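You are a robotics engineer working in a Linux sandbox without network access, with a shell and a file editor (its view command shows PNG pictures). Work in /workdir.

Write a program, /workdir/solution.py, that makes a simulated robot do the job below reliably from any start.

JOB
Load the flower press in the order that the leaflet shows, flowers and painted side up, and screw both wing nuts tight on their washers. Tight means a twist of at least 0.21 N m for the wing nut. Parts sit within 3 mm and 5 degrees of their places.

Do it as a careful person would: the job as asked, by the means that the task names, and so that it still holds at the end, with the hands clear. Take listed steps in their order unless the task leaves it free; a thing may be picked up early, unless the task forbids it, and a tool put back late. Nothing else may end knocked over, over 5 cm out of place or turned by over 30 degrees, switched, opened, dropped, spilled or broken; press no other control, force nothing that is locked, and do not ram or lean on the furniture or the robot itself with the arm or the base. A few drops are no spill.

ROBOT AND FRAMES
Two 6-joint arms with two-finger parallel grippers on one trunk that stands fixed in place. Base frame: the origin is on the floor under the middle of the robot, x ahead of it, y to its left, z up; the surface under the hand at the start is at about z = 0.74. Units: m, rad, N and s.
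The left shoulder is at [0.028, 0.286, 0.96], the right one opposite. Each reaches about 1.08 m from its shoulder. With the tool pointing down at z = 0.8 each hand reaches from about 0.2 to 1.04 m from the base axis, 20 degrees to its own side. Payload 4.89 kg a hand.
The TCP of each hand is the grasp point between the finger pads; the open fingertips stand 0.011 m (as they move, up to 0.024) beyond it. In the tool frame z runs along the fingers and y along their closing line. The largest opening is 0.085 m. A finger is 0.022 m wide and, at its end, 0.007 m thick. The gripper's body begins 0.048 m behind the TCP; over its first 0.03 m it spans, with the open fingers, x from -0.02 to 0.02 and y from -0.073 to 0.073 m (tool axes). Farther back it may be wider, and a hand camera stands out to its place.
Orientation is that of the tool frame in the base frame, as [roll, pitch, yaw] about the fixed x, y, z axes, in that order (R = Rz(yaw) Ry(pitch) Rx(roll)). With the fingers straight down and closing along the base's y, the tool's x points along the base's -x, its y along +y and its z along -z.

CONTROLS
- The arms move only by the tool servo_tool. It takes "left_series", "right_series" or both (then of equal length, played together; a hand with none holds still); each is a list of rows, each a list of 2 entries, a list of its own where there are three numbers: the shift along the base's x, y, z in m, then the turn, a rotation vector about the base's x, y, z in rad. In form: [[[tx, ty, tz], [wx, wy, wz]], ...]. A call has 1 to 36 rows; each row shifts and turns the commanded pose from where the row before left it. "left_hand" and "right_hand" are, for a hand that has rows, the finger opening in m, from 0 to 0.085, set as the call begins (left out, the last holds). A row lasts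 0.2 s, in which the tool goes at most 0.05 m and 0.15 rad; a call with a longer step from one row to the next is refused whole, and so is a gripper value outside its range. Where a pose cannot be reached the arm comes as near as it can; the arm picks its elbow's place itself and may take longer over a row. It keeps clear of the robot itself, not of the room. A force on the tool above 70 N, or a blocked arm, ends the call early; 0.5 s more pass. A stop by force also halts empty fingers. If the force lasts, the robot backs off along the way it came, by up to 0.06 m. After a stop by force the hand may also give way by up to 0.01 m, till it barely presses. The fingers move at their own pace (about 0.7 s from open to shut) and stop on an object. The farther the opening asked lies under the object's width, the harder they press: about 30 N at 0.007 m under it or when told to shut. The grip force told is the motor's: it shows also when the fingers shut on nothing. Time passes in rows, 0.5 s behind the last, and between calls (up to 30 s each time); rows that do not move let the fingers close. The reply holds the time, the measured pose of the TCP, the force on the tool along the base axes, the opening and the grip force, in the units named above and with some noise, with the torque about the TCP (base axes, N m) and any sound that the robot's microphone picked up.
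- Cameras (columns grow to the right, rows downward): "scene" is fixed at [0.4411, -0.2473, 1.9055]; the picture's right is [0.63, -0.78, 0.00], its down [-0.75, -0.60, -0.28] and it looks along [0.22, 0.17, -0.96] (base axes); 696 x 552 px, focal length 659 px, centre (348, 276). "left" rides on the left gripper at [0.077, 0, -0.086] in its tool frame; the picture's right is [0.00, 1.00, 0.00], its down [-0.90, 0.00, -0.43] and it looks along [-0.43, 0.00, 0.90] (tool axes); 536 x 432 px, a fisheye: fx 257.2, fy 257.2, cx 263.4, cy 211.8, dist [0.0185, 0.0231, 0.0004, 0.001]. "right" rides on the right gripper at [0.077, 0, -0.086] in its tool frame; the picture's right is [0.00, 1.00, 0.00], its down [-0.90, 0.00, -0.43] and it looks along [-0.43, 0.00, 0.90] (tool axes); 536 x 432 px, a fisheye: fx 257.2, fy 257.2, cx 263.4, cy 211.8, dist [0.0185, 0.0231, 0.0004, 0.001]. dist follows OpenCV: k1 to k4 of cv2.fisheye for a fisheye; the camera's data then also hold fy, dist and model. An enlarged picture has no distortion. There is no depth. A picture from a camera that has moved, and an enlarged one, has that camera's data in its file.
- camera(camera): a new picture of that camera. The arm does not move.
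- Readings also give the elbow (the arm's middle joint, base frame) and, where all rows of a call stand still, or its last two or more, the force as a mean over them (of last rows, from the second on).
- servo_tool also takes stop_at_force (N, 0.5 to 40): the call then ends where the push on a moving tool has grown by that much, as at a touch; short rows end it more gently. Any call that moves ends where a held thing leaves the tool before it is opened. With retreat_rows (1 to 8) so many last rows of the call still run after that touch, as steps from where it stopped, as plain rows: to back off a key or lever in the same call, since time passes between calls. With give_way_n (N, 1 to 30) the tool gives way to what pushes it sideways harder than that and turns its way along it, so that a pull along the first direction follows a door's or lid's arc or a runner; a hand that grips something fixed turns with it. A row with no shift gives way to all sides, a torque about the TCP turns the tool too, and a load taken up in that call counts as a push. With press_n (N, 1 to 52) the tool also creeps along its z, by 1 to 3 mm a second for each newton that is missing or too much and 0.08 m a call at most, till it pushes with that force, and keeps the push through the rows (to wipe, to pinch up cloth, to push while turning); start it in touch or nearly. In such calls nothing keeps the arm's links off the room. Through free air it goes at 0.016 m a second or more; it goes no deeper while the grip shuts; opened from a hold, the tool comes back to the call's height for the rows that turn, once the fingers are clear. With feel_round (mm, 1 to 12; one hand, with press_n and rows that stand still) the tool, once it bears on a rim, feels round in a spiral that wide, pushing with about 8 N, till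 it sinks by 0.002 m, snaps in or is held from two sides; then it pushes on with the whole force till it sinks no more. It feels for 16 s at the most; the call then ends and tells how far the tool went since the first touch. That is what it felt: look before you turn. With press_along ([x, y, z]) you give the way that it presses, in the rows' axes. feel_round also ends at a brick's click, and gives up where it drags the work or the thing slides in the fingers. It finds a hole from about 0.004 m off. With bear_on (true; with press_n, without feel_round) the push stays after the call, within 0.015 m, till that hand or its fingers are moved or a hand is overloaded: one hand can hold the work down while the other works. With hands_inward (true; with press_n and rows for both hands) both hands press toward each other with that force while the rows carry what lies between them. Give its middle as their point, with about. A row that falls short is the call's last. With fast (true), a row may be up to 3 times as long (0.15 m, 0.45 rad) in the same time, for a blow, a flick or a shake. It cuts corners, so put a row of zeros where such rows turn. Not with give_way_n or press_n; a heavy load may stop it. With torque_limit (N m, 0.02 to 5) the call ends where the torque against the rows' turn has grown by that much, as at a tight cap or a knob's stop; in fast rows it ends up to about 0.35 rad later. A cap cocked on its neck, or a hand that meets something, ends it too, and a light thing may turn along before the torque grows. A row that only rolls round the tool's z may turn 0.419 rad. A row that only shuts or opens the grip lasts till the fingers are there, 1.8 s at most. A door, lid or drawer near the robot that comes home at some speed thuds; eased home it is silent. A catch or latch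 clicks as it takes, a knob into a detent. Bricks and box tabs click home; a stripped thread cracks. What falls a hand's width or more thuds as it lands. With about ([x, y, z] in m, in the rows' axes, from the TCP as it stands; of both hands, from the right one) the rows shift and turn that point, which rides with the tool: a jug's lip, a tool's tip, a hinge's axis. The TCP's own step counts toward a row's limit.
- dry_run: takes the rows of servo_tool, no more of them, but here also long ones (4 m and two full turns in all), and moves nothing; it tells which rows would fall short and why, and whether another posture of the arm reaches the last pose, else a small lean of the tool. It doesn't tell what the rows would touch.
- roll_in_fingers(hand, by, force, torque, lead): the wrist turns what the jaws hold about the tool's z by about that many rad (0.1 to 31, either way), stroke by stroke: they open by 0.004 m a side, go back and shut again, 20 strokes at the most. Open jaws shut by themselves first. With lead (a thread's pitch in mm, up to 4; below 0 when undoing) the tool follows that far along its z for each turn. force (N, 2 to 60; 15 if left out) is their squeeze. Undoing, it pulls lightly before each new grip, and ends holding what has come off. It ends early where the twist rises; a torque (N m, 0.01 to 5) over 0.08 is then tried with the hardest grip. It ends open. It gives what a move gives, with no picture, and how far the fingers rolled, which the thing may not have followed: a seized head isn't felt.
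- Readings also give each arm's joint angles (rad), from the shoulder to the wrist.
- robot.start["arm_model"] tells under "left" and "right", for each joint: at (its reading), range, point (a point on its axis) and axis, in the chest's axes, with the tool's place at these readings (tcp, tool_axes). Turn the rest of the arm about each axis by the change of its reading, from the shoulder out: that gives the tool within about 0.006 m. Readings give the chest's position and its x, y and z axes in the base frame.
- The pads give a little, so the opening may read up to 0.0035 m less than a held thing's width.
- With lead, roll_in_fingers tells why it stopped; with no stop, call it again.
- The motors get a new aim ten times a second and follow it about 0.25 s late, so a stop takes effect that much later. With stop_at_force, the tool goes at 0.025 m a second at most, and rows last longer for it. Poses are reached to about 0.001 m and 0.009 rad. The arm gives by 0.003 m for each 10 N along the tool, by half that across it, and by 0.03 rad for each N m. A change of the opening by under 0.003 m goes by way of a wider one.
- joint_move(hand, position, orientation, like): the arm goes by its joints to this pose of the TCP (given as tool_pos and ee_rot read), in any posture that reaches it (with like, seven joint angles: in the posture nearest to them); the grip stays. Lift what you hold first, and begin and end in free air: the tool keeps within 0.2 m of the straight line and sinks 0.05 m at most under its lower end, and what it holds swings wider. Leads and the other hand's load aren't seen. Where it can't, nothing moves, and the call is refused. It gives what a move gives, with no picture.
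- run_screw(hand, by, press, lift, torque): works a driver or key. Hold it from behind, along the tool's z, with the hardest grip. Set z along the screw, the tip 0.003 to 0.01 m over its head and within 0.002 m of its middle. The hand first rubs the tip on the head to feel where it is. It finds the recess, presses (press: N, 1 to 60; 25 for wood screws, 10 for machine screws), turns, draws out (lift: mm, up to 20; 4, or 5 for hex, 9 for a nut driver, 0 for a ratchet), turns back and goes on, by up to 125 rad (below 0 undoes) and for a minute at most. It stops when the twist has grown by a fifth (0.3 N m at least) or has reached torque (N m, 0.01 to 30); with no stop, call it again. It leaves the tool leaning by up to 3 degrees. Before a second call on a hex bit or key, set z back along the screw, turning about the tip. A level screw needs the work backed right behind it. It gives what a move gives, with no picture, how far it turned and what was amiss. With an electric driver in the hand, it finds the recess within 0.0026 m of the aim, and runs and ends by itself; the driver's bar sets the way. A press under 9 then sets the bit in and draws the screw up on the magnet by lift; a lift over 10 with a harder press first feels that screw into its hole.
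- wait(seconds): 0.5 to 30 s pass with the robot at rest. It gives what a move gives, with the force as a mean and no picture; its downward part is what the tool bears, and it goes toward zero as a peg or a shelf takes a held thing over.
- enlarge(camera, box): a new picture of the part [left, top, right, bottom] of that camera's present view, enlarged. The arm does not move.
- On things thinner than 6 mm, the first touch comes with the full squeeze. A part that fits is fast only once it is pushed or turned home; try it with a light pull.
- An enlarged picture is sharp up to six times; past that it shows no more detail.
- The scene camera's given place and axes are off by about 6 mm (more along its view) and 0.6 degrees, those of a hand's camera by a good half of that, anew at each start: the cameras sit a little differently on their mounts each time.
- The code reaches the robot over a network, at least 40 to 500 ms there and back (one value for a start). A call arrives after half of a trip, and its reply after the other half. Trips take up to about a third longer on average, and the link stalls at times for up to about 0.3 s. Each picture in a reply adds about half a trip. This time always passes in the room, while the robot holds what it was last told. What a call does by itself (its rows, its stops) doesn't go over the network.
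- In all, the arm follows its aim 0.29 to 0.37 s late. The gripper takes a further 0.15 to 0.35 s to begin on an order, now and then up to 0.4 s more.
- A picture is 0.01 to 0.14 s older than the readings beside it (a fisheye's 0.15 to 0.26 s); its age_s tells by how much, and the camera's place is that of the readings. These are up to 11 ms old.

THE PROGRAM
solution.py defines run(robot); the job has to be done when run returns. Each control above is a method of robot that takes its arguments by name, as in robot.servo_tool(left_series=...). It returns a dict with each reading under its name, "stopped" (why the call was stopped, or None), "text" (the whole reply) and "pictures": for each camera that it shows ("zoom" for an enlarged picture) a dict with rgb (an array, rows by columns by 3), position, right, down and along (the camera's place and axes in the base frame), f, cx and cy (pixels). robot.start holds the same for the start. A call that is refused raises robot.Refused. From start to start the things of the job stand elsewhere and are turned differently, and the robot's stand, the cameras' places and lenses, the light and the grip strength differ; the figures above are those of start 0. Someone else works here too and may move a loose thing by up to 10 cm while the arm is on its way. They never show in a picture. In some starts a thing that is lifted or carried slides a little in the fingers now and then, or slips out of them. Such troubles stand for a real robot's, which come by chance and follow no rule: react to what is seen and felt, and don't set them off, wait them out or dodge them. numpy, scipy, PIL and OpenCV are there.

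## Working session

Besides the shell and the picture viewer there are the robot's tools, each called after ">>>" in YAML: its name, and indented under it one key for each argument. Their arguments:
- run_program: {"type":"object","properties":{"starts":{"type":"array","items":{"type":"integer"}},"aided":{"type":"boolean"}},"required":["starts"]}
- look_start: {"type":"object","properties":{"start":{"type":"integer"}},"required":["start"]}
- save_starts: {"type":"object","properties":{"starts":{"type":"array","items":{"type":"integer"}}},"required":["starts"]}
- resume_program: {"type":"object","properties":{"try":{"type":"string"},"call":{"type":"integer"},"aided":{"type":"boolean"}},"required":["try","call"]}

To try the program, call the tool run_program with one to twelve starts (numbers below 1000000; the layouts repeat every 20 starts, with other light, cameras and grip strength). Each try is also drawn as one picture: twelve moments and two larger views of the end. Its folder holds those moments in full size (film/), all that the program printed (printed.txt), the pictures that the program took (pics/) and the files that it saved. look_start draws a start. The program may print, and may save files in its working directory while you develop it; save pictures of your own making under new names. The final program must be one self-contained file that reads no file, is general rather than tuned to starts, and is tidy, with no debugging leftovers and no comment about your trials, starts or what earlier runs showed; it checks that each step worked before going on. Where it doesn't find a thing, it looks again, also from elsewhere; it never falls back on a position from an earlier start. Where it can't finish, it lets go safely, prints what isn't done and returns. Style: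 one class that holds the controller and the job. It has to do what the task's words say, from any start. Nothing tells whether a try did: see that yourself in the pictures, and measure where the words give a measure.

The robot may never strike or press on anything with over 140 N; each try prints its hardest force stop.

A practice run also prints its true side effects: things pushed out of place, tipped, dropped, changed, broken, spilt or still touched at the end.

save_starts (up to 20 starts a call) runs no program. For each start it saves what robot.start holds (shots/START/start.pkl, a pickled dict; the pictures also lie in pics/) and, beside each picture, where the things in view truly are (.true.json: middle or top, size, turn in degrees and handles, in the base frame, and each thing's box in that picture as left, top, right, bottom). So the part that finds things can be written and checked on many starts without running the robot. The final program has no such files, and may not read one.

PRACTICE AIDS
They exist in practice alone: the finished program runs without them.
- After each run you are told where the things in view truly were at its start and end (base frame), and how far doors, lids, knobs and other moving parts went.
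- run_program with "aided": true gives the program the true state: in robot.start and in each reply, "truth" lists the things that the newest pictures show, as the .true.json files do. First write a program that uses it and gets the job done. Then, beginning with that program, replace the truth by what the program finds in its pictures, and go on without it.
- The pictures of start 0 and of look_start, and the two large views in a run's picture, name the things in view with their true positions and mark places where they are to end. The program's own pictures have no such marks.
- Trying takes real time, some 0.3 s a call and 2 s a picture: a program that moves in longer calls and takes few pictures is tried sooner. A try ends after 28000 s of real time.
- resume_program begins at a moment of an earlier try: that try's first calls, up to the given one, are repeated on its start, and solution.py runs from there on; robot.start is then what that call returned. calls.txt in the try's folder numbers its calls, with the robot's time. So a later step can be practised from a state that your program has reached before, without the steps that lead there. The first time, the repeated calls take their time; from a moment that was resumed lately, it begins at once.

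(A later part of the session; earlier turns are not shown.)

```bash
cd /workdir/dev; sed -n 1,520p main.py
```

```text
"""Load the flower press in the leaflet's order and screw both wing nuts tight."""
import time
from collections import namedtuple
from contextlib import suppress
from itertools import islice, product

import cv2
import numpy as np
from scipy.spatial.transform import Rotation

# Steps 2 to 9 of the leaflet, from the bottom up; washers and wing nuts follow.
LAYERS = ("spacer", "flower blotter", "pink blotter", "spacer",
          "flower blotter", "pink blotter", "spacer", "top board")

# The kit's measures (m). A thing's pose is that of its top face, a nut's that of its hub's top.
TABLE_Z = 0.74
BASE_SIZE = (0.190, 0.090)
BASE_Z = TABLE_Z + 0.016
BASE_BEVEL = 0.0006
BOLT_X = 0.070
BOLT_LENGTH = 0.0445
BOLT_TIP_RADIUS = 0.002
SHEET_SIZE = (0.168, 0.054)
SHEET_HOLE_RADIUS = 0.00375
WASHER_RADIUS = 0.00895
HUB_RADIUS = 0.00646
BORE_RADIUS = 0.00336
NUT_SIZE = (0.031, 0.003)
WING_WIDTH = 0.0028
FALLEN_ROLL = 2.06
WING_END = (0.0155, 0.001)
THICKNESS = {"spacer": 0.004, "flower blotter": 0.002, "pink blotter": 0.002, "top board": 0.009,
             "washer": 0.0016, "wing nut": 0.008}
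TRAY_REST_Z = TABLE_Z + 0.0215
LOOSE_Z = TABLE_Z + 0.013

# The mix of colours that drops from wood to table, and the score from which a washer or a nut shows clearly.
WOOD_EDGE = np.array([1.0, 0.0, -1.0])
CLEAR = 0.7

# Screwing: the twist aimed at (N m), the push that keeps the base from turning along (N), the headings
# between which the wrist strokes, and the openings that drive the wings, clear the bolt and pass round the wings.
TWIST = 0.36
HOLD_DOWN = 22
STROKE_START, STROKE_END = 1.75, -1.65
SLOT, PAST_BOLT, ROUND_WINGS = 0.0045, 0.0075, 0.044

# The turn (rad) beyond which a press that was dragged along is slid back.
DRAGGED = 0.33

# The robot: its level reach from an arm's first axis, the farthest x searched, a height that clears all things.
SIDE = {"left": 1, "right": -1}
REACH = 0.895
FARTHEST = 0.86
TRAVEL_Z = 0.845
ARM_GIVE = 0.0003
FINGER_WIDTH = 0.022
STILL = [[0.0, 0.0, 0.0], [0.0, 0.0, 0.0]]
FINGERS_DOWN = np.diag([-1.0, 1, -1, 1])

# Fitting: the spread that pins a part of a pose, and the turns at which rectangles are sought.
FIXED = 1e-6
ALL_YAWS = np.radians(np.arange(-90, 90, 3))

Edges = namedtuple("Edges", "points part pixels across found")

# Raised where a step did not go as it should and has to be started afresh.
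Setback = RuntimeError


# ---------------------------------------------------------------- geometry

def frame(position=(0, 0, 0), yaw=0.0):
    return nudge(np.r_[position, 0, 0, yaw])


def nudge(step):
    """The pose given by a shift and a rotation vector."""
    pose = np.eye(4)
    pose[:3, :3] = cv2.Rodrigues(np.array(step[3:6], float))[0]
    pose[:3, 3] = step[:3]
    return pose


def tipping(roll=0.0, pitch=0.0):
    return nudge((0, 0, 0, roll, pitch, 0))


def leaning(yaw, roll, pitch=0.0):
    """A tipping about the level axes of a thing with that yaw."""
    return frame(yaw=yaw) @ tipping(roll, pitch) @ frame(yaw=-yaw)


def tool_frame(position, yaw=0.0):
    """Fingers down, closing across the heading yaw, the camera behind them."""
    return frame(position, yaw) @ FINGERS_DOWN


def eye_over(point, tool_z, yaw=0.0):
    """The tool pose at that height that puts the camera straight over a point."""
    return tool_frame((point[0] + 0.077 * np.cos(yaw), point[1] + 0.077 * np.sin(yaw), tool_z), yaw)


def step_between(start, end):
    """Shift and rotation vector, in base axes, that lead from one pose to another."""
    turn = Rotation.from_matrix(end[:3, :3] @ start[:3, :3].T).as_rotvec()
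    return np.r_[end[:3, 3] - start[:3, 3], turn]


def shifted(pose, shift):
    return frame(shift) @ pose


def at_height(pose, z):
    return shifted(pose, (0, 0, z - pose[2, 3]))


def apply(pose, points):
    return np.asarray(points) @ pose[:3, :3].T + pose[:3, 3]


def inverse(pose):
    return np.linalg.inv(pose)


def distance(one, other):
    return np.linalg.norm(one[:3, 3] - other[:3, 3])


def same_place(pose, known):
    return known is not None and distance(pose, known) + BOLT_X * abs(step_between(known, pose)[5]) < 0.0025


def yaw_of(pose):
    return np.arctan2(pose[1, 0], pose[0, 0])


def heading_of(tool):
    return yaw_of(-tool)


def tilt_of(pose):
    return np.arccos(min(1.0, abs(pose[2, 2])))


def facing(pose, yaw):
    """A symmetric thing's pose, turned half round if it then points nearer to yaw."""
    return pose if np.cos(yaw_of(pose) - yaw) >= 0 else pose @ frame(yaw=np.pi)


def fingertip(opening):
    """How far the fingertips stand beyond the TCP."""
    return np.interp(opening, [0.018, 0.032, 0.054, 0.068, 0.085], [0.0243, 0.0232, 0.0201, 0.0166, 0.011])


def on_corners(pitch, opening):
    """The tool, tipped about its closing line, with the lower corners of its fingertips round the origin."""
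    return tipping(pitch=pitch) @ tool_frame((-np.sign(pitch) * FINGER_WIDTH / 2, 0, fingertip(opening) - 0.0015))


def rows_through(poses, pace):
    """Rows that lead from pose to pose in straight lines, by at most pace (m) each."""
    rows = []
    for start, end in zip(poses, poses[1:]):
        step = step_between(start, end)
        count = int(np.ceil(max(1, np.linalg.norm(step[:3]) / pace, np.linalg.norm(step[3:]) / 0.14)))
        rows += [(step / count).reshape(2, 3).tolist()] * count
    return rows


def rising_row(rise):
    return [[[0.0, 0.0, float(rise)], [0.0, 0.0, 0.0]]]


def rolling_rows(angle, pace):
    count = int(np.ceil(max(1, abs(angle) / pace)))
    return [[[0.0, 0.0, 0.0], [0.0, 0.0, float(angle / count)]]] * count


# ---------------------------------------------------------------- pictures

def project(view, points, camera=None):
    """Pixels at which a view shows points of the base frame."""
    camera = view["camera"] if camera is None else camera
    x, y, z = np.moveaxis((np.asarray(points) - camera[:3, 3]) @ camera[:3, :3], -1, 0)
    if view["dist"] is None:
        scale = 1 / np.maximum(z, 1e-6)
    else:
        radius = np.hypot(x, y)
        angle = np.arctan2(radius, z)
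        scale = angle * np.polyval(np.r_[view["dist"][::-1], 1], angle ** 2) / np.maximum(radius, 1e-12)
    return np.stack([x * scale, y * scale], -1) * view["focal"] + view["centre"]


def sample(image, pixels):
    pixels = np.asarray(pixels, np.float32)
    return cv2.remap(image, pixels[..., 0], pixels[..., 1], cv2.INTER_LINEAR)


def covered(view, pose, size=SHEET_SIZE):
    """The view with one more rectangle that hides what lies behind it."""
    return dict(view, covers=view["covers"] + [(pose, size)])


def in_sight(view, points, margin=3):
    """Which points lie in the picture, behind neither the gripper nor a cover."""
    pixels = project(view, points)
    height, width = view["image"].shape[:2]
    clear = np.all((pixels > margin) & (pixels < np.array([width, height]) - 1 - margin), -1)
    if view["dist"] is not None:
        clear &= np.linalg.norm(pixels - view["centre"], axis=-1) < 0.535 * width
    to_tool = inverse(view["tool"])
    eye = apply(to_tool, view["camera"][:3, 3])
    ray = apply(to_tool, points) - eye
    spare = 0.55 / view["focal"][0]
    for x in (0.011 + spare, 0.0, -0.011 - spare):
        share = (x - eye[0]) / np.minimum(ray[..., 0], -1e-9)
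        y, z = np.abs(eye[1] + share * ray[..., 1]), eye[2] + share * ray[..., 2]
        finger = (z < fingertip(view["opening"]) + spare) & (y > view["opening"] / 2 - spare) & (y < 0.08)
        clear &= ~((share < 1) & (finger | (z < -0.052)))
    for pose, size in view["covers"]:
        eye = apply(inverse(pose), view["camera"][:3, 3])
        ray = apply(inverse(pose), points) - eye
        hit = eye[:2] - ray[..., :2] * (eye[2] / np.minimum(ray[..., 2:], -1e-9))
        clear &= np.any(np.abs(hit) > np.array(size) / 2 + 0.0008, -1)
    return clear


def tones(rgb):
    """Lightness, redness and yellowness of each pixel; the grey table has none of the last two."""
    logs = np.log(rgb + 6)
    return logs.mean(-1), logs[..., 0] - logs[..., 1], logs[..., 1] - logs[..., 2]


def grey_gains(rgb):
    """The gains that make a picture's table a mid grey: the commonest hue, cooler ones preferred to wood."""
    height, width = rgb.shape[:2]
    part = rgb[:height * 3 // 5, width // 5:-width // 5].astype(np.float32)
    light, red, yellow = tones(part)
    bright = light > 4.3
    hues = np.linspace(-0.3, 0.3, 61)
    counts = np.histogram2d(red[bright], yellow[bright], [np.r_[hues - 0.005, 0.305]] * 2)[0]
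    counts = cv2.GaussianBlur(counts, (0, 0), 1.5) * np.exp(-(hues[:, None] + hues) / 0.2)
    row, column = np.unravel_index(counts.argmax(), counts.shape)
    grey = bright & (np.hypot(red - hues[row], yellow - hues[column]) < 0.06)
    return (145 / np.median(part[grey], axis=0)).astype(np.float32)


def exposure(rgb):
    """How much brighter than usual the grey in a picture is."""
    light, red, yellow = tones(rgb[::3, ::3])
    grey = (np.abs(red) < 0.1) & (np.abs(yellow) < 0.1) & (light > 4.4)
    return np.exp(np.median(light[grey])) / 156 if grey.mean() > 0.1 else 1.0


def likeness(rgb, kind):
    """How much each pixel looks like the top of that kind of thing, from 0 to 1."""
    light, red, yellow = tones(rgb)
    if kind == "spacer":
        return np.exp(-(red - 0.31) ** 2 / (2 * 0.07 ** 2) - (yellow - 0.36) ** 2 / (2 * 0.13 ** 2))
    if kind == "pink blotter":
        return np.clip((red - 0.08) / 0.08, 0, 1) * np.clip((0.05 - yellow) / 0.08, 0, 1) * (yellow > -0.35)
    if kind == "base":
        return np.clip((red - 0.1) / 0.1, 0, 1) * np.clip((yellow - 0.08) / 0.1, 0, 1)
    if kind == "top board":
        return np.clip(-7.4 * red - 0.4, 0, 1) * (yellow > 0.05)
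    if kind == "wing nut":
        return np.clip((yellow - 0.6 * np.abs(red)) / 0.5, 0, 1) * (red > -0.05) * (light > 3.3)
    grey = np.exp(-(red ** 2 + yellow ** 2) / (2 * 0.1 ** 2))
    if kind == "flower blotter":
        petal = ((yellow < -0.25) | (yellow > 0.8)) & (light > 4)
        return np.maximum(grey * np.clip((light - 4.9) / 0.35, 0, 1), petal)
    return grey


def plan_view(view, near, reach, pixel):
    """A level square round near, as if seen from straight above: its places, their colours and which of them show."""
    half = round(reach / pixel)
    steps = np.arange(-half, half + 1) * pixel
    places = np.stack(np.broadcast_arrays(steps[None, :], steps[:, None], 0.0), -1) + near
    rgb = sample(view["image"], project(view, places))
    return places, rgb, in_sight(view, places) & (rgb.max(-1) > 30)


def peaks(scores, yaws, places, radius, size, least):
    """The poses and scores of a plan view's best places within a radius, each clear of those before it."""
    middle = places[len(places) // 2, len(places) // 2]
    scores[(np.linalg.norm(places - middle, axis=-1) > radius) | (places[..., 0] > FARTHEST)] = 0
    while scores.max() > least:
        _, peak, _, (column, row) = cv2.minMaxLoc(scores)
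        pose = frame(places[row, column], yaws[row, column])
        yield pose, peak
        scores[np.all(np.abs(apply(inverse(pose), places)[..., :2]) < np.add(size, 0.01) * 0.7, -1)] = 0


def find_rings(view, kind, near, radius, pixel, least):
    """Washers or nuts round near, by their round rim and bore and by their colour, the clearest first."""
    def mean(layer, weights, phases=1):
        return cv2.filter2D(layer.astype(np.float32), -1, (weights * phases / weights.sum()).astype(np.float32))

    rim, faint, telling = (WASHER_RADIUS, 0.03, 0.3) if kind == "washer" else (HUB_RADIUS, 0.08, 1.0)
    places, rgb, seen = plan_view(view, near, radius + 0.02, pixel)
    logs = np.log(rgb + 20)
    slopes = (cv2.Sobel(logs, -1, 1, 0) + 1j * cv2.Sobel(logs, -1, 0, 1)) / (8000 * pixel)
    lines = seen * (slopes ** 2).sum(-1) / ((np.abs(slopes) ** 2).sum(-1) + faint ** 2)
    steps = np.arange(-round(0.02 / pixel), round(0.02 / pixel) + 1) * pixel
    out, angle = np.hypot(steps[None, :], steps[:, None]), np.arctan2(steps[:, None], steps[None, :])
    colour = telling * np.where(seen, likeness(rgb, kind), 1)
    scores = mean(colour, out < rim) - mean(colour, (out > rim + 0.003) & (out < 0.02))
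    for share, edge, blur in ((0.65, rim, 0.0012), (0.35, BORE_RADIUS, 0.0008)):
        ring = np.exp(-0.5 * ((out - edge) / blur) ** 2)
        scores += share * (mean(lines.real, ring, np.cos(2 * angle)) + mean(lines.imag, ring, np.sin(2 * angle)))
    return peaks(scores * (mean(seen, out < rim + 0.003) > 0.8), 0 * scores, places, radius, (0.018, 0.018), least)


def find_rectangles(view, kind, size, near, radius, yaws, pixel, least):
    """Level rectangles round near that stand out in their kind's colour, the clearest first.

    Of the base only the margin counts that the stack leaves free, and it has the table round it.
    """
    def box_sum(layers, size):
        box = tuple(2 * round(side / pixel / 2 - 0.5) + 1 for side in size)
        return cv2.boxFilter(layers, -1, box, normalize=False), np.prod(box)

    places, rgb, seen = plan_view(view, near, radius + 0.6 * size[0] + 0.01, pixel)
    half = len(places) // 2
    inside = likeness(rgb, kind)
    around = 1 - likeness(rgb, "table") if kind == "base" else inside
    layers = np.dstack([inside * seen, seen, around * seen]).astype(np.float32)
    best, best_yaw = np.zeros(seen.shape, np.float32), np.zeros(seen.shape)
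    for yaw in yaws:
        turn = cv2.getRotationMatrix2D((half, half), np.degrees(yaw), 1)
        turned = cv2.warpAffine(layers, turn, seen.shape)
        inner, inner_area = box_sum(turned, size)
        ring, ring_area = box_sum(turned, np.add(size, 0.016))
        ring, ring_area = ring - inner, ring_area - inner_area
        if kind == "base":
            stack, stack_area = box_sum(turned, SHEET_SIZE)
            inner, inner_area = inner - stack, inner_area - stack_area
        contrast = (inner[..., 0] / np.maximum(inner[..., 1], 0.8 * inner_area)
                    - ring[..., 2] / np.maximum(ring[..., 1], 1)) * (ring[..., 1] > 0.5 * ring_area)
        contrast = cv2.warpAffine(contrast.astype(np.float32), turn, seen.shape,
                                  flags=cv2.INTER_LINEAR | cv2.WARP_INVERSE_MAP)
        best_yaw[contrast > best] = yaw
        best = np.maximum(best, contrast)
    return peaks(best, best_yaw, places, radius, size, least)


# ---------------------------------------------------------------- outlines
# An outline is a list of parts for a given eye; a part holds points with their
# outward and lengthwise directions.

def rectangle_sides(size, z=0.0):
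    sides = []
    for sign in (-1, 1):
        sides.append([(x, sign * size[1] / 2, z, 0, sign, 0, 1, 0, 0)
                      for x in np.linspace(-1, 1, 41) * (size[0] / 2 - 0.006)])
        sides.append([(sign * size[0] / 2, y, z, sign, 0, 0, 0, 1, 0)
                      for y in np.linspace(-1, 1, 21) * (size[1] / 2 - 0.006)])
    return [np.reshape(side, (-1, 3, 3)) for side in sides]


def circle(radius, count, centre=(0, 0, 0), hole=False):
    angle = (np.arange(count) + 0.5) * 2 * np.pi / count
    out = np.c_[np.cos(angle), np.sin(angle), 0 * angle]
    return np.stack([centre + radius * out, -out if hole else out, np.cross([0, 0, 1], out)], 1)


def faces(part, eye):
    """Where the wall under an edge is turned to the eye."""
    return np.sum((eye - part[:, 0]) * part[:, 1], -1) > 0


def base_outline(eye):
    return [side[~faces(side, eye)] for side in rectangle_sides(np.array(BASE_SIZE) - BASE_BEVEL, -BASE_BEVEL)]


def sheet_outline(kind):
    """Sides and holes. A blotter's wall has the colour of its top, so there the lower edge shows."""
    def outline(eye):
        parts = rectangle_sides(SHEET_SIZE) + [circle(SHEET_HOLE_RADIUS, 16, (x, 0, 0), hole=True)
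                                               for x in (-BOLT_X, BOLT_X)]
        for part in parts:
            part[faces(part, eye), 0, 2] = -THICKNESS[kind] * ("blotter" in kind)
        return parts
    return outline


def bolt_outline(eye):
    return np.split(circle(BOLT_TIP_RADIUS, 32), 4)


def washer_outline(eye):
    parts = []
    for top in (circle(WASHER_RADIUS, 64), circle(BORE_RADIUS, 32, hole=True)):
        top[faces(top, eye), 0, 2] = -THICKNESS["washer"]
        parts += [top[top[:, 0, 0] < 0], top[top[:, 0, 0] > 0]]
    return parts


def nut_outline(eye):
    """From above: the hub's rim to both sides of the wings, the bore and the wings' flanks."""
    rim = circle(HUB_RADIUS, 48)
    flanks = [(end * x, side * WING_WIDTH / 2, 0.007, 0, side, 0, 1, 0, 0)
              for end, side, x in product((-1, 1), (-1, 1), np.linspace(0.009, 0.0145, 5))]
    return [rim[rim[:, 0, 1] > 0.0025], rim[rim[:, 0, 1] < -0.0025],
            circle(BORE_RADIUS, 24, hole=True), np.reshape(flanks, (-1, 3, 3))]


# ---------------------------------------------------------------- edge fitting

def find_edges(view, outline, pose, reach, falling=None):
    """Look across an outline for the picture's edges, reach pixels to either side.

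    With falling, only edges count where that mix of colours drops outward.
    Returns None if too little of the outline is in sight.
    """
    parts = outline(apply(inverse(pose), view["camera"][:3, 3]))
    edge, part = np.concatenate(parts), np.repeat(np.arange(len(parts)), [len(part) for part in parts])
    shown = in_sight(view, apply(pose, edge[:, 0]), reach + 3)
    edge, part = edge[shown], part[shown]
    if len(edge) < 12:
        return None
    pixels = project(view, apply(pose, edge[:, 0]))
    outward, along = (project(view, apply(pose, edge[:, 0] + 1e-4 * edge[:, k])) - pixels for k in (1, 2))
    along /= np.linalg.norm(along, axis=1, keepdims=True)
    across = along[:, ::-1] * [1, -1]
    across *= np.where(np.sum(across * outward, 1, keepdims=True) < 0, -1, 1)
    steps = np.arange(-reach - 1.5, reach + 1.6, 0.5)
    lines = pixels[:, None] + across[:, None] * steps[:, None]
    profile = sum(sample(view["smooth"], lines + k * along[:, None]) for k in (-1.2, 0, 1.2)) / 3
    slope, steps = profile[:, 4:] - profile[:, :-4], steps[3:-3]
    strength = np.linalg.norm(slope, axis=2) if falling is None else np.maximum(-slope @ falling, 0)
    before, here, after = strength[:, :-2], strength[:, 1:-1], strength[:, 2:]
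    merit = np.sqrt(here) * (here >= before) * (here > after) * np.exp(-0.5 * (steps / reach) ** 2)
    pick = np.arange(len(edge)), np.argmax(merit, 1)
    bend = np.minimum(before[pick] - 2 * here[pick] + after[pick], -1e-6)
    offset = steps[pick[1]] + 0.25 * (before[pick] - after[pick]) / bend
    return Edges(edge[:, 0], part, pixels + across * offset[:, None], across, (merit[pick] > 0) & (here[pick] > 6))


def edge_misses(view, edges, pose, camera=None):
    """How many pixels the outline at a pose lies beside each edge that was found."""
    beside = project(view, apply(pose, edges.points), camera) - edges.pixels
    return np.sum(beside * edges.across, 1)[edges.found]


def robust_solve(misses, spread, scale, start=0.0):
    """The step that makes misses small, outliers aside, each part kept to about its spread."""
    spread = np.asarray(spread, float)
    step = start / spread
    for _ in range(5):
        miss = misses(step * spread)
        slopes = np.stack([(misses((step + 1e-3 * unit) * spread) - miss) / 1e-3
                           for unit in np.eye(len(step))], 1)
        weighted = slopes.T / (scale ** 2 + miss ** 2)
        step -= np.linalg.solve(weighted @ slopes + np.eye(len(step)), weighted @ miss + step)
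    return step * spread


def fit_outline(view, outline, start, spread, reaches, falling=None, parts=3):
    """Move a pose till its outline lies on the picture's edges.

    Returns the pose and its support: the mean share that lies on edges, over the parts in sight,
    of which there should be at least so many.
    """
    pose, step = start, np.zeros(6)
    for reach in reaches:
        edges = find_edges(view, outline, pose, reach, falling)
        if edges is None or edges.found.sum() < 12:
            return start, 0.0
        step = robust_solve(lambda step: edge_misses(view, edges, start @ nudge(step)), spread, reach / 5, step)
        pose = start @ nudge(step)
    on_edge = np.abs(edge_misses(view, edges, pose)) < (0.7 if view["dist"] is not None else 1.2)
    counts = np.bincount(edges.part)
    shares = np.bincount(edges.part[edges.found], on_edge, len(counts))[counts >= 6] / counts[counts >= 6]
    return pose, shares.sum() / max(len(shares), parts)


def best_fit(view, outline, starts, spread, reaches, parts=3):
    """The best supported of the fits from several starts; a later one has to be clearly better."""
    best = (starts[0], 0.0)
    for start in starts:
        fit = fit_outline(view, outline, start, spread, reaches, parts=parts)
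        if fit[1] > best[1] + 0.06:
            best = fit
        if best[1] > 0.82:
            break
    return best


def face_colours(view, kind, sheet):
    """How much each of six patches along both sides of a sheet's face has the colour of its kind."""
    face = apply(sheet, [(x, side * y, 0)
                         for side, x, y in product((-1, 1), np.linspace(-0.072, 0.072, 30), (0.017, 0.022))])
    return likeness(sample(view["image"], project(view, face)[None]), kind).reshape(6, -1).mean(1)


def tipped(view, pose):
    """Poses of a sheet that look much like this level one: lower or higher, and aslant."""
    ray = pose[:3, 3] - view["camera"][:3, 3]
    slants = product((0, -0.3, 0.3, -0.65, 0.65), (0, -0.12, 0.12, -0.28, 0.28), (0, -0.008, -0.018, 0.012, 0.025))
    return [shifted(pose, ray * rise / ray[2]) @ tipping(roll, pitch) for roll, pitch, rise in slants]


def fit_sheet(view, kind, rough):
    """A sheet's pose and support, from a level guess. One that lies aslant or partly hidden takes a wider search."""
    outline, spread = sheet_outline(kind), [0.004, 0.004, 0.008, 0.06, 0.05, 0.04]
    starts = [pose for y in (0, -0.011, 0.011) for pose in tipped(view, rough @ frame((0, y, 0)))]
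    sheet, support = best_fit(view, outline, starts, spread, (7, 5, 3, 2), 5)
    if support < 0.82:
        starts = [sheet] + tipped(view, frame(sheet[:3, 3], yaw_of(sheet)))
        return best_fit(view, outline, starts, spread, (4, 3, 2), 5)
    return sheet, support


def fallen_nut(view, rough):
    """The pose of a nut that lies on its side, from how its brass is spread; None if there is no such patch."""
    places, rgb, _ = plan_view(view, rough[:3, 3], 0.03, 0.0005)
    mask = cv2.morphologyEx((likeness(rgb, "wing nut") > 0.6).astype(np.uint8), cv2.MORPH_CLOSE, np.ones((5, 5)))
```

```bash
cd /workdir/dev; sed -n 520,1000p main.py
```

```text
    mask = cv2.morphologyEx((likeness(rgb, "wing nut") > 0.6).astype(np.uint8), cv2.MORPH_CLOSE, np.ones((5, 5)))
    count, patches, stats, _ = cv2.connectedComponentsWithStats(mask)
    if count < 2:
        return None
    brass = places[patches == 1 + stats[1:, cv2.CC_STAT_AREA].argmax()]
    wings = np.linalg.svd(brass - brass.mean(0), full_matrices=False)[2][0]
    pose = frame(brass.mean(0), np.arctan2(wings[1], wings[0]))
    x, y, _ = apply(inverse(pose), brass).T
    foot = y[np.abs(x) < 0.006].mean()
    if not (0.027 < np.ptp(x) < 0.037 and 600 < len(brass) < 1800 and abs(foot) > 0.001):
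        return None
    return pose @ frame(yaw=np.pi * (foot < 0)) @ tipping(FALLEN_ROLL)


def nut_sink(view, nut):
    """How far a held nut has slid down in the fingers, from where the brass of its nearer wing ends."""
    sinks = np.arange(-0.004, 0.008, 0.0001)
    points = [[(-WING_END[0], y, WING_END[1] - sink) for y in np.linspace(-0.0025, 0.0025, 11)] for sink in sinks]
    brass = likeness(sample(view["image"], project(view, apply(nut, points))), "wing nut") - 0.5
    lengths = np.cumsum(cv2.blur(brass.astype(np.float32), (3, 1)), 0)
    return max(sinks[lengths.max(1).argmax()], 0.0)


def slid(pose, shifts, sinks, pitches):
    """Poses that a held thing may have slid to, the nearest first."""
    slides = sorted(product(shifts, sinks, pitches), key=lambda s: abs(s[0]) + abs(s[1]) + 0.03 * abs(s[2]))
    return [pose @ nudge((x, 0, -z, 0, pitch, 0)) for x, z, pitch in slides]


class FlowerPress:
    """The controller and the job. One hand works at a time while the other waits aside."""

    def __init__(self, robot):
        self.robot = robot
        self.state = robot.start
        self.hand = "left"
        self.mount = {hand: np.eye(4) for hand in SIDE}
        self.balance = {hand: grey_gains(robot.start["pictures"][hand]["rgb"]) for hand in SIDE}
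        self.base = None                # pose of the base's top face
        self.home = None                # its pose while it was loaded
        self.layers = []                # the sheets laid so far
        self.stack = 0.0                # their height
        self.held = None                # pose of the held thing in the tool frame
        self.source = None              # the tool's pose when it gripped that thing
        self.trail = np.empty((0, 2))   # the way along which a part was lost
        self.attempts = 0               # how often the present step has been started afresh
        self.spoilt = []                # tool poses of its grips that did not hold
        self.missed = None              # pose of the thing that the last grip missed
        self.right_edge = 0.0           # how far right and how far ahead the sheets lay
        self.far_edge = 0.0

    def note(self, *words):
        pass

    # ------------------------------------------------------------ moving

    def reading(self, name):
        return self.state[f"{self.hand}_{name}"]

    def tool(self):
        pose = frame(self.reading("tool_pos"))
        pose[:3, :3] = Rotation.from_euler("xyz", self.reading("ee_rot")).as_matrix()
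        return pose

    def from_shoulder(self, pose, hand):
        """The level way from an arm's first axis to a pose."""
        axis = np.add(self.robot.start["arm_model"][hand]["point"][0], self.robot.start["chest position"])
        return pose[:2, 3] - axis[:2]

    def stretch(self, pose, hand):
        return np.linalg.norm(self.from_shoulder(pose, hand))

    def wall_lean(self, pose):
        """The lean that keeps the forearm off the wall, where the tool is farther right than the sheets lay."""
        return tipping(-np.interp(self.right_edge - pose[1, 3], [0, 0.09, 0.12, 0.23], [0, 0.45, 0.45, 0.9]))

    def servo(self, rows, grip=None, **options):
        """Play rows; returns why they were stopped, or None."""
        if grip is not None:
            options[self.hand + "_hand"] = float(grip)
        for first in range(0, len(rows), 36):
            self.state = self.robot.servo_tool(**{self.hand + "_series": rows[first:first + 36]}, **options)
            if self.state["stopped"]:
                self.note("stopped:", self.state["stopped"][:90], self.reading("tool_pos"))
                break
        if self.held is not None and "left the tool" in (self.state["stopped"] or ""):
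            self.lose_hold()
        return self.state["stopped"]

    def move(self, *poses, pace=0.04, grip=None):
        """Go through free air in straight lines."""
        stopped = self.servo(rows_through([self.tool(), *poses], pace) + [STILL], grip)
        if stopped or distance(self.tool(), poses[-1]) > 0.012:
            raise Setback(stopped or "a pose is out of reach")

    def travel(self, pose, grip=None):
        """Go to a pose by way of a height at which nothing stands in the way."""
        if self.tool()[2, 3] < TRAVEL_Z - 0.008:
            self.move(at_height(self.tool(), TRAVEL_Z), pace=0.025)
        here, high = self.tool(), at_height(pose, max(TRAVEL_Z, pose[2, 3]))
        route = [high, pose] if pose[2, 3] < TRAVEL_Z else [pose]
        if abs(heading_of(here) - heading_of(pose)) > 2.5:
            route.insert(0, tool_frame((here[:3, 3] + high[:3, 3]) / 2, (heading_of(here) + heading_of(pose)) / 2))
        self.move(*route, grip=grip)

    def carry(self, place):
        """Lift the held thing, gently at first, and take it to a place, with the fingertips above the bolts."""
        thing, goal = self.tool() @ self.held, place @ inverse(self.held)
        clear = BASE_Z + BOLT_LENGTH + fingertip(self.reading("width")) + 0.005 + 0.04 * tilt_of(goal)
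        place = shifted(place, (0, 0, max(0, clear - goal[2, 3])))
        free = at_height(thing, np.clip(place[2, 3], thing[2, 3], thing[2, 3] + 0.012))
        high = at_height(thing, max(thing[2, 3], place[2, 3] + 0.06 * tilt_of(thing)))
        half = frame((high[:3, 3] + place[:3, 3]) / 2, (yaw_of(high) + yaw_of(place)) / 2)
        route = [pose @ inverse(self.held) for pose in (thing, free, high, half, place)]
        if self.servo(rows_through(route[:2], 0.006) + rows_through(route[1:], 0.04) + [STILL]):
            raise Setback(self.state["stopped"])

    def advance(self, pose, pace, force):
        """Go straight to a pose or to a touch; returns how far above the pose the tool stays."""
        self.servo(rows_through([self.tool(), pose], pace), stop_at_force=force)
        return self.tool()[2, 3] - pose[2, 3]

    def lower(self, z, pace, force):
        return self.advance(at_height(self.tool(), z), pace, force)

    def settle(self, pose, within, lever=0.0):
        """Correct the aim till the measured tool stands at the pose; lever is the held thing's half length."""
        for attempt in range(8):
            miss = step_between(self.tool(), pose)
            off = np.linalg.norm(miss[:2]) + lever * abs(miss[5])
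            arrived = off < within * (1 + attempt / 6) and abs(miss[2]) < 0.0015
            if arrived or np.linalg.norm(self.reading("wrist_force")) > 4:
                break
            share = 1.0 if np.linalg.norm(miss[:3]) > 0.003 else 0.8
            if self.servo(rows_through([np.eye(4), nudge(share * miss)], 0.02)):
                raise Setback(self.state["stopped"])
        self.note("settled", attempt, np.round(miss * 1000, 1))

    def reach_down(self, pose, clear, opening):
        """Feel down to a pose, taking aim at the shift clear from it; returns how far above it the tool stays."""
        above = shifted(pose, clear)
        self.travel(at_height(above, max(TRAVEL_Z, above[2, 3])), opening)
        if self.advance(above, 0.005, 4) < 0.003 or not self.state["stopped"]:
            self.settle(above, 0.0008, 0.04)
            self.advance(pose, 0.003, 3)
        return self.tool()[2, 3] - pose[2, 3]

    def load(self):
        """The weight that hangs on the tool, as a mean at rest."""
        self.servo([STILL] * 4)
        return -self.reading("wrist_force")[2]

    def grip(self, opening):
        self.servo([STILL], opening)

    def park(self):
        self.travel(tool_frame((0.46, SIDE[self.hand] * 0.44, 1.0)))

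    def use(self, hand):
        if hand != self.hand:
            self.park()
            self.hand = hand

    # ------------------------------------------------------------ looking

    def as_view(self, picture):
        given = np.eye(4)
        given[:3] = np.c_[picture["right"], picture["down"], picture["along"], picture["position"]]
        image = picture["rgb"].astype(np.float32) * self.balance[self.hand]
        fisheye = picture.get("model") == "fisheye"
        if fisheye:
            image /= exposure(image)
        return {"image": image, "smooth": cv2.GaussianBlur(image, (0, 0), 0.7),
                "given": given, "camera": given @ self.mount[self.hand],
                "focal": np.array([picture["f"], picture.get("fy", picture["f"])]),
                "centre": np.array([picture["cx"], picture["cy"]]) - 0.5,
                "dist": np.array(picture["dist"]) if fisheye else None,
                "tool": self.tool(), "opening": self.reading("width"), "covers": []}

    def look(self):
        time.sleep(0.2)
        self.state = {**self.state, **self.robot.camera(camera=self.hand)}
        return self.as_view(self.state["pictures"][self.hand])

    def look_from(self, pose):
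        """A view from a pose, or from as near to it as the arm reaches; an empty hand opens wide."""
        way = self.from_shoulder(pose, self.hand)
        beyond = max(0, np.linalg.norm(way) - REACH + 0.3 * (pose[2, 3] - TRAVEL_Z))
        self.travel(shifted(pose, np.r_[-beyond * way / np.linalg.norm(way), 0]), 0.085 if self.held is None else None)
        return self.look()

    def look_closely(self, view, point, half=45):
        """An enlarged picture of a point that the view shows."""
        height, width = view["image"].shape[:2]
        x, y = np.clip(project(view, point), half, [width - half, height - half]).astype(int).tolist()
        reply = self.robot.enlarge(camera=self.hand, box=[x - half, y - half, x + half, y + half])
        return self.as_view(reply["pictures"]["zoom"])

    # ------------------------------------------------------------ the base

    def top(self, above=0.0):
        """The pose of the stack's top face, or of a place above it."""
        return self.base @ frame((0, 0, self.stack + above))

    def bolt(self, end):
        return self.base @ frame((end * BOLT_X, 0, BOLT_LENGTH))

    def fit_base(self, view, pose, sides, sink=FIXED, reaches=(10, 6, 3, 2), known=None):
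        """The base's pose near a guess, or None unless so many of its sides show there.

        Less will do for finding it at a known pose: a fallen sheet may hide a side.
        """
        if any(len(side) == 0 for side in base_outline(apply(inverse(pose), view["camera"][:3, 3]))):
            sides = min(sides, 2)
        view = covered(view, pose @ frame((0, 0, self.stack)))
        pose, support = fit_outline(view, base_outline, pose, [0.004, 0.004, sink, FIXED, FIXED, 0.04],
                                    reaches, WOOD_EDGE, sides)
        self.note("base", np.round(pose[:3, 3], 4), round(yaw_of(pose), 4), "support", round(support, 2), sides)
        return pose if support > (0.45 if same_place(pose, known) else 0.7) else None

    def base_guesses(self, view, near, radius, yaws, least):
        """Rough poses of the base: by the layer that tops it, then by its own wood."""
        tops = [(kind, SHEET_SIZE, BASE_Z + self.stack) for kind in self.layers[-1:]]
        for kind, size, z in tops + [("base", BASE_SIZE, BASE_Z)]:
            found = find_rectangles(view, kind, size, np.r_[near, z], radius, yaws, 0.002, least)
            yield from (at_height(pose, BASE_Z) for pose, _ in islice(found, 2))

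    def spot_base(self, view, rough, sides):
        """The base's pose within a few centimetres of a rough one, or None."""
        yaws = yaw_of(rough) + np.radians(np.arange(-16, 17, 2))
        for pose in self.base_guesses(view, rough[:2, 3], 0.03, yaws, 0.3):
            pose = self.fit_base(view, pose, sides, 0.005, known=self.base)
            if pose is not None:
                return pose
        return None

    def look_over(self, base, x):
        """A view from straight above a point of the base's middle line, the base across the picture."""
        heading = yaw_of(facing(base @ frame(yaw=np.pi / 2), 0.6 * SIDE[self.hand]))
        return self.look_from(eye_over(apply(base, (x, 0, 0)), TRAVEL_Z + 0.005, heading))

    def search_base(self):
        """Look over the table for the base and make sure of both its ends from close by."""
        spots = [(0.63, 0.0), (0.47, 0.0), (0.72, 0.0), (0.62, 0.14), (0.62, -0.14), (0.45, 0.14), (0.45, -0.14)]
        if self.base is not None:
            spots.sort(key=lambda spot: np.linalg.norm(self.base[:2, 3] - spot))
        for spot in spots:
            view = self.look_from(eye_over(spot, 1.0))
            for pose in self.base_guesses(view, spot, 0.28, ALL_YAWS, 0.45):
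                self.note("base guess", np.round(pose[:2, 3], 3))
                if self.base is not None and distance(pose, self.base) > 0.14:
                    continue
                pose = facing(pose, 0.0 if self.base is None else yaw_of(self.base))
                pose = self.spot_base(self.look_over(pose, -BOLT_X), pose, 3)
                if pose is not None and self.fit_base(self.look_over(pose, BOLT_X), pose, 3, 0.005) is not None:
                    self.base = at_height(pose, BASE_Z)
                    return
        raise Setback("the press base is not in sight")

    def calibrate(self, hand):
        """Find how a hand's camera sits on its mount, from views of the base from several sides."""
        self.use(hand)
        self.search_base()
        sightings = []
        for yaw, back, tool_z in ((1.45, 0.03, 0.85), (0.7, 0.05, 0.94), (0.0, 0.05, 0.87),
                                  (-0.7, 0.0, 0.93), (-1.45, 0.02, 0.85)):
            view = self.look_from(eye_over(self.base[:3, 3], tool_z, yaw * SIDE[hand]) @ frame((back, 0, 0)))
            pose = self.spot_base(view, self.base, 2)
            if pose is None:
                raise Setback("the press base has moved")
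            sightings.append((view, find_edges(view, base_outline, pose, 2, WOOD_EDGE)))

        def misses(step):
            base = self.base @ frame(step[6:9], step[9])
            return np.concatenate([edge_misses(view, edges, base, view["given"] @ nudge(step))
                                   for view, edges in sightings])

        spread = [0.005] * 3 + [0.007] * 3 + [0.01, 0.01, 0.00005, 0.05]
        step = np.zeros(len(spread))
        for scale in (10, 2, 0.5, 0.3):
            step = robust_solve(misses, spread, scale, step)
        self.note("calibration", self.hand, np.round(step * 1000, 2), "median miss", np.median(np.abs(misses(step))), np.mean(np.abs(misses(step)) < 0.6))
        if np.mean(np.abs(misses(step)) < 0.6) < 0.85:
            raise Setback("the views of the press base do not agree")
        self.mount[hand] = nudge(step)
        self.base = self.base @ frame((step[6], step[7], 0), step[9])

    def inspect(self, x):
        """Measure the base from above a point of it, searching for it if it has moved; returns the view."""
        for _ in range(3):
            view = self.look_over(self.base, x)
            pose = self.fit_base(view, self.base, 3)
            if pose is not None:
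                self.base = pose
                return view
            pose = self.spot_base(view, self.base, 3)
            if pose is None:
                self.search_base()
            elif same_place(pose, self.base):
                return view
            else:
                self.base = at_height(pose, BASE_Z)
        raise Setback("the press base cannot be measured")

    def measure_bolt(self, end):
        view = self.inspect(end * BOLT_X)
        rough = self.bolt(end)
        starts = [shifted(rough, (x, y, 0)) for x, y in product((0, -0.0012, 0.0012), repeat=2)]
        tip, support = best_fit(self.look_closely(view, rough[:3, 3]), bolt_outline, starts,
                                [0.001, 0.001, FIXED, FIXED, FIXED, FIXED], (8, 5, 3), 4)
        self.note("bolt", np.round(tip[:3, 3], 4), np.round((tip - rough)[:3, 3] * 1000, 2), "support", round(support, 2))
        return (tip if support > 0.7 else rough)[:3, 3]

    # ------------------------------------------------------------ finding loose things

    def spot(self, view, kind, near, radius):
        """Rough poses and scores of loose things of a kind round the point near, the likeliest first."""
        close = radius < 0.1
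        if kind in LAYERS:
            found = find_rectangles(view, kind, SHEET_SIZE, near, radius, ALL_YAWS, 0.002, 0.3 if close else 0.4)
        else:
            rings = find_rings(view, kind, near, radius, 0.0005 if close else 0.001, 0.4 if kind == "washer" else 0.5)
            found = ((self.grounded(view, kind, pose), score) for pose, score in rings)
            found = ((pose, score) for pose, score in found if not self.on_bolt(pose))
        found = list(islice((guess for guess in found if self.credible(kind, *guess)), 4))
        self.note(kind, [(np.round(p[:3, 3], 3).tolist(), round(yaw_of(p), 2), round(c, 2)) for p, c in found])
        return found

    def credible(self, kind, pose, score):
        """Whether a find is worth a closer look. Beyond the sheets' places are the leaflet's drawings and the wall."""
        x, y = pose[:2, 3]
        near = x < self.far_edge + 0.12 or not self.layers
        if kind in LAYERS:
            return near or score > 0.62
        return near and (y > self.right_edge - 0.05 or score > CLEAR)

    def grounded(self, view, kind, pose):
        """A washer's or a nut's rough pose, moved along the line of sight onto the press or down to the table."""
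        ray = pose[:3, 3] - view["camera"][:3, 3]
        for z, size in ((BASE_Z + self.stack, SHEET_SIZE), (BASE_Z, BASE_SIZE)):
            moved = shifted(pose, ray * (z + THICKNESS[kind] - pose[2, 3]) / ray[2])
            if np.all(np.abs((inverse(self.base) @ moved)[:2, 3]) < np.array(size) / 2):
                return moved
        return shifted(pose, ray * (LOOSE_Z - pose[2, 3]) / ray[2])

    def find(self, kind, hands):
        """Look over the table, first where a part was lost; the hand that finds one stays in use.

        A washer or a nut that shows only faintly, and not along the way of a lost one, is left to a second round.
        """
        level = TRAY_REST_Z + THICKNESS[kind] if kind in LAYERS else LOOSE_Z
        spots = [(hand, (x, SIDE[hand] * y), 1.0, 0.36, least) for least in (CLEAR * (kind not in LAYERS), 0)
                 for x, y in ((0.57, 0.30), (0.68, 0.26), (0.43, 0.24), (0.55, 0.06)) for hand in hands]
        trail, self.trail = self.trail, np.empty((0, 2))
        if len(trail):
            spots.insert(0, (self.hand, trail.mean(0), 0.98, 0.26, spots[0][-1]))
        for hand, (x, y), tool_z, radius, least in spots:
            self.use(hand)
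            found = self.spot(self.look_from(eye_over((x, y), tool_z)), kind, np.array([x + 0.03, y, level]), radius)
            found = [(rough, score + np.any(np.linalg.norm(trail - rough[:2, 3], axis=1) < 0.04))
                     for rough, score in found]
            for rough, score in sorted(found, key=lambda guess: -guess[1]):
                if score > least and self.stretch(rough, hand) < REACH + 0.02:
                    thing = self.measure_sheet(kind, rough) if kind in LAYERS else self.measure_small(kind, rough)
                    if thing is not None:
                        return thing
        raise Setback(f"no {kind} is in sight")

    def on_bolt(self, pose):
        return any(np.linalg.norm((pose - self.bolt(end))[:2, 3]) < 0.011 for end in (-1, 1))

    def measure_sheet(self, kind, rough):
        """A sheet from straight above, level or aslant; None if it does not show there."""
        for _ in range(3):
            rough = facing(rough, 0.0)
            view = self.look_from(tool_frame(np.r_[rough[:2, 3], TRAVEL_Z], yaw_of(rough)))
            found = self.spot(view, kind, rough[:3, 3], 0.04)
            if not found:
                return None
            before, rough = rough, facing(found[0][0], yaw_of(rough))
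            if distance(before, rough) < 0.015:
                break
        sheet, support = fit_sheet(view, kind, rough)
        self.note("sheet", np.round(sheet[:3, 3], 4), round(yaw_of(sheet), 3), "tilt", np.round(sheet[2, :2], 3), "support", round(support, 2), "colour", round(face_colours(view, kind, sheet).mean(), 2))
        if support < 0.68 or face_colours(view, kind, sheet).mean() < 0.3:
            return None
        return sheet if tilt_of(sheet) > 0.06 else frame(sheet[:3, 3], yaw_of(sheet))

    def measure_small(self, kind, rough):
        """A washer or a wing nut from straight above, the hand clear of leaflet and wall; None if it does not show."""
        for _ in range(3):
            x, y = rough[:2, 3]
            heading = 1.5 if y < self.right_edge + 0.09 else 1.5 * SIDE[self.hand] * (x > 0.6)
            pose, eye = eye_over((x, y), TRAVEL_Z, heading), frame((x, y, TRAVEL_Z + 0.086))
            view = self.look_from(eye @ self.wall_lean(pose) @ inverse(eye) @ pose)
            found = self.spot(view, kind, rough[:3, 3], 0.03)
            if not found:
                return None
            before, rough = rough, found[0][0]
            if distance(before, rough) < 0.012:
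                break
        view = self.look_closely(view, rough[:3, 3])
        thing = self.fit_small(view, kind, rough)
        return fallen_nut(view, rough) if thing is None and kind == "wing nut" else thing

    def fit_small(self, view, kind, rough):
        """A washer or a standing nut at about a rough pose, from an enlarged picture; or None."""
        outline, turn = washer_outline, FIXED
        if kind == "wing nut":
            outline, turn = nut_outline, 0.1
            found = find_rectangles(view, kind, NUT_SIZE, rough[:3, 3], 0.002, ALL_YAWS, 0.0004, 0.0)
            wings, _ = next(found, (rough, 0))
            rough = frame(rough[:3, 3], yaw_of(wings))
        ray = rough[:3, 3] - view["camera"][:3, 3]
        shifts = sorted(product((0, -0.0015, 0.0015), repeat=2), key=np.linalg.norm)
        starts = [shifted(rough, (x, y, 0) + ray * rise / ray[2]) for x, y in shifts for rise in (0, 0.01, -0.01)]
        pose, support = best_fit(view, outline, starts, [0.003, 0.003, 0.01, FIXED, FIXED, turn], (14, 8, 4, 2), 4)
        self.note("small", kind, np.round(pose[:3, 3], 4), round(yaw_of(pose), 3), "support", round(support, 2))
        return pose if support > 0.62 and abs(pose[2, 3] - rough[2, 3]) < 0.022 else None

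    # ------------------------------------------------------------ holding

    def take(self, thing, width, opening, depth, least, along=0.0, lean=np.eye(4)):
        """Grip a thing across its width; returns False if the fingers cannot get down beside it.

        The fingertips go depth below its top face, or at least least where they meet something. Square on, they
        would ride over a thin edge that lies on a surface, so there the hand tips and bites with their corners.
        """
        upright = frame(apply(thing, (along, 0, 0))) @ lean @ frame(yaw=yaw_of(thing))
        low, high = np.sort(apply(inverse(upright) @ thing, [(along, -width / 2, 0), (along, width / 2, 0)])[:, 2])
        up, squeeze = upright[:3, 2], 0.008
        goal = upright @ tool_frame((0, 0, low - depth + fingertip(opening)))
        reached = depth - self.reach_down(goal, up * (high - low + max(depth, 0.008) + 0.004), opening)
        self.note("take depth", round(reached, 4), "along", along, "lean", round(tilt_of(lean), 2), "of", round(depth, 4))
        if reached < least:
            return False
        if reached < 0.0045 and width > WING_WIDTH:
            corners = upright @ frame((0, 0, low - min(reached + 0.003, depth - 0.001)))
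            goal, squeeze = corners @ on_corners(-0.45, opening), 0.005
            noted = self.reach_down(goal, up * (high - low + 0.013), opening)
            self.note("tipped: short", round(noted, 4))
        self.grip(max(width - squeeze, 0))
        self.hold(thing, width)
        return True

    def hold(self, thing, width):
        """Take note of the thing that the fingers have shut on, and make sure that they have it."""
        self.source = self.tool()
        self.held = inverse(self.source) @ thing
        self.held[1, 3] = 0
        self.note("grip", self.reading("width"), self.reading("grasp_force"), self.reading("wrist_force"), np.round(self.held[:3, 3] * 1000, 2))
        self.missed = None if self.grips(width) else thing
        self.check_hold(width)

    def grips(self, width):
        narrowest = max(0.85 * width - 0.002, 0.0012)
        return narrowest < self.reading("width") < width + 0.002 and self.reading("grasp_force") > 5

    def check_hold(self, width):
        if not self.grips(width):
            self.lose_hold()

    def lose_hold(self):
        self.held = None
        self.spoilt.append(self.source)
        self.trail = np.linspace(self.source[:2, 3], self.tool()[:2, 3], 20)
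        raise Setback("the part has slipped out of the fingers")

    def release(self, opening):
        self.held = None
        self.grip(opening)

    def let_go(self):
        """Put what the fingers still hold back, or else down where it is; open them and lift the hand."""
        if self.held is not None:
            with suppress(Setback):
                self.travel(shifted(self.source, (0, 0, 0.02)))
                self.settle(shifted(self.source, (0, 0, 0.016)), 0.0008)
        if self.held is not None:
            self.lower(self.source[2, 3], 0.003, 3)
        self.release(min(self.reading("width") + 0.01, 0.085))
```

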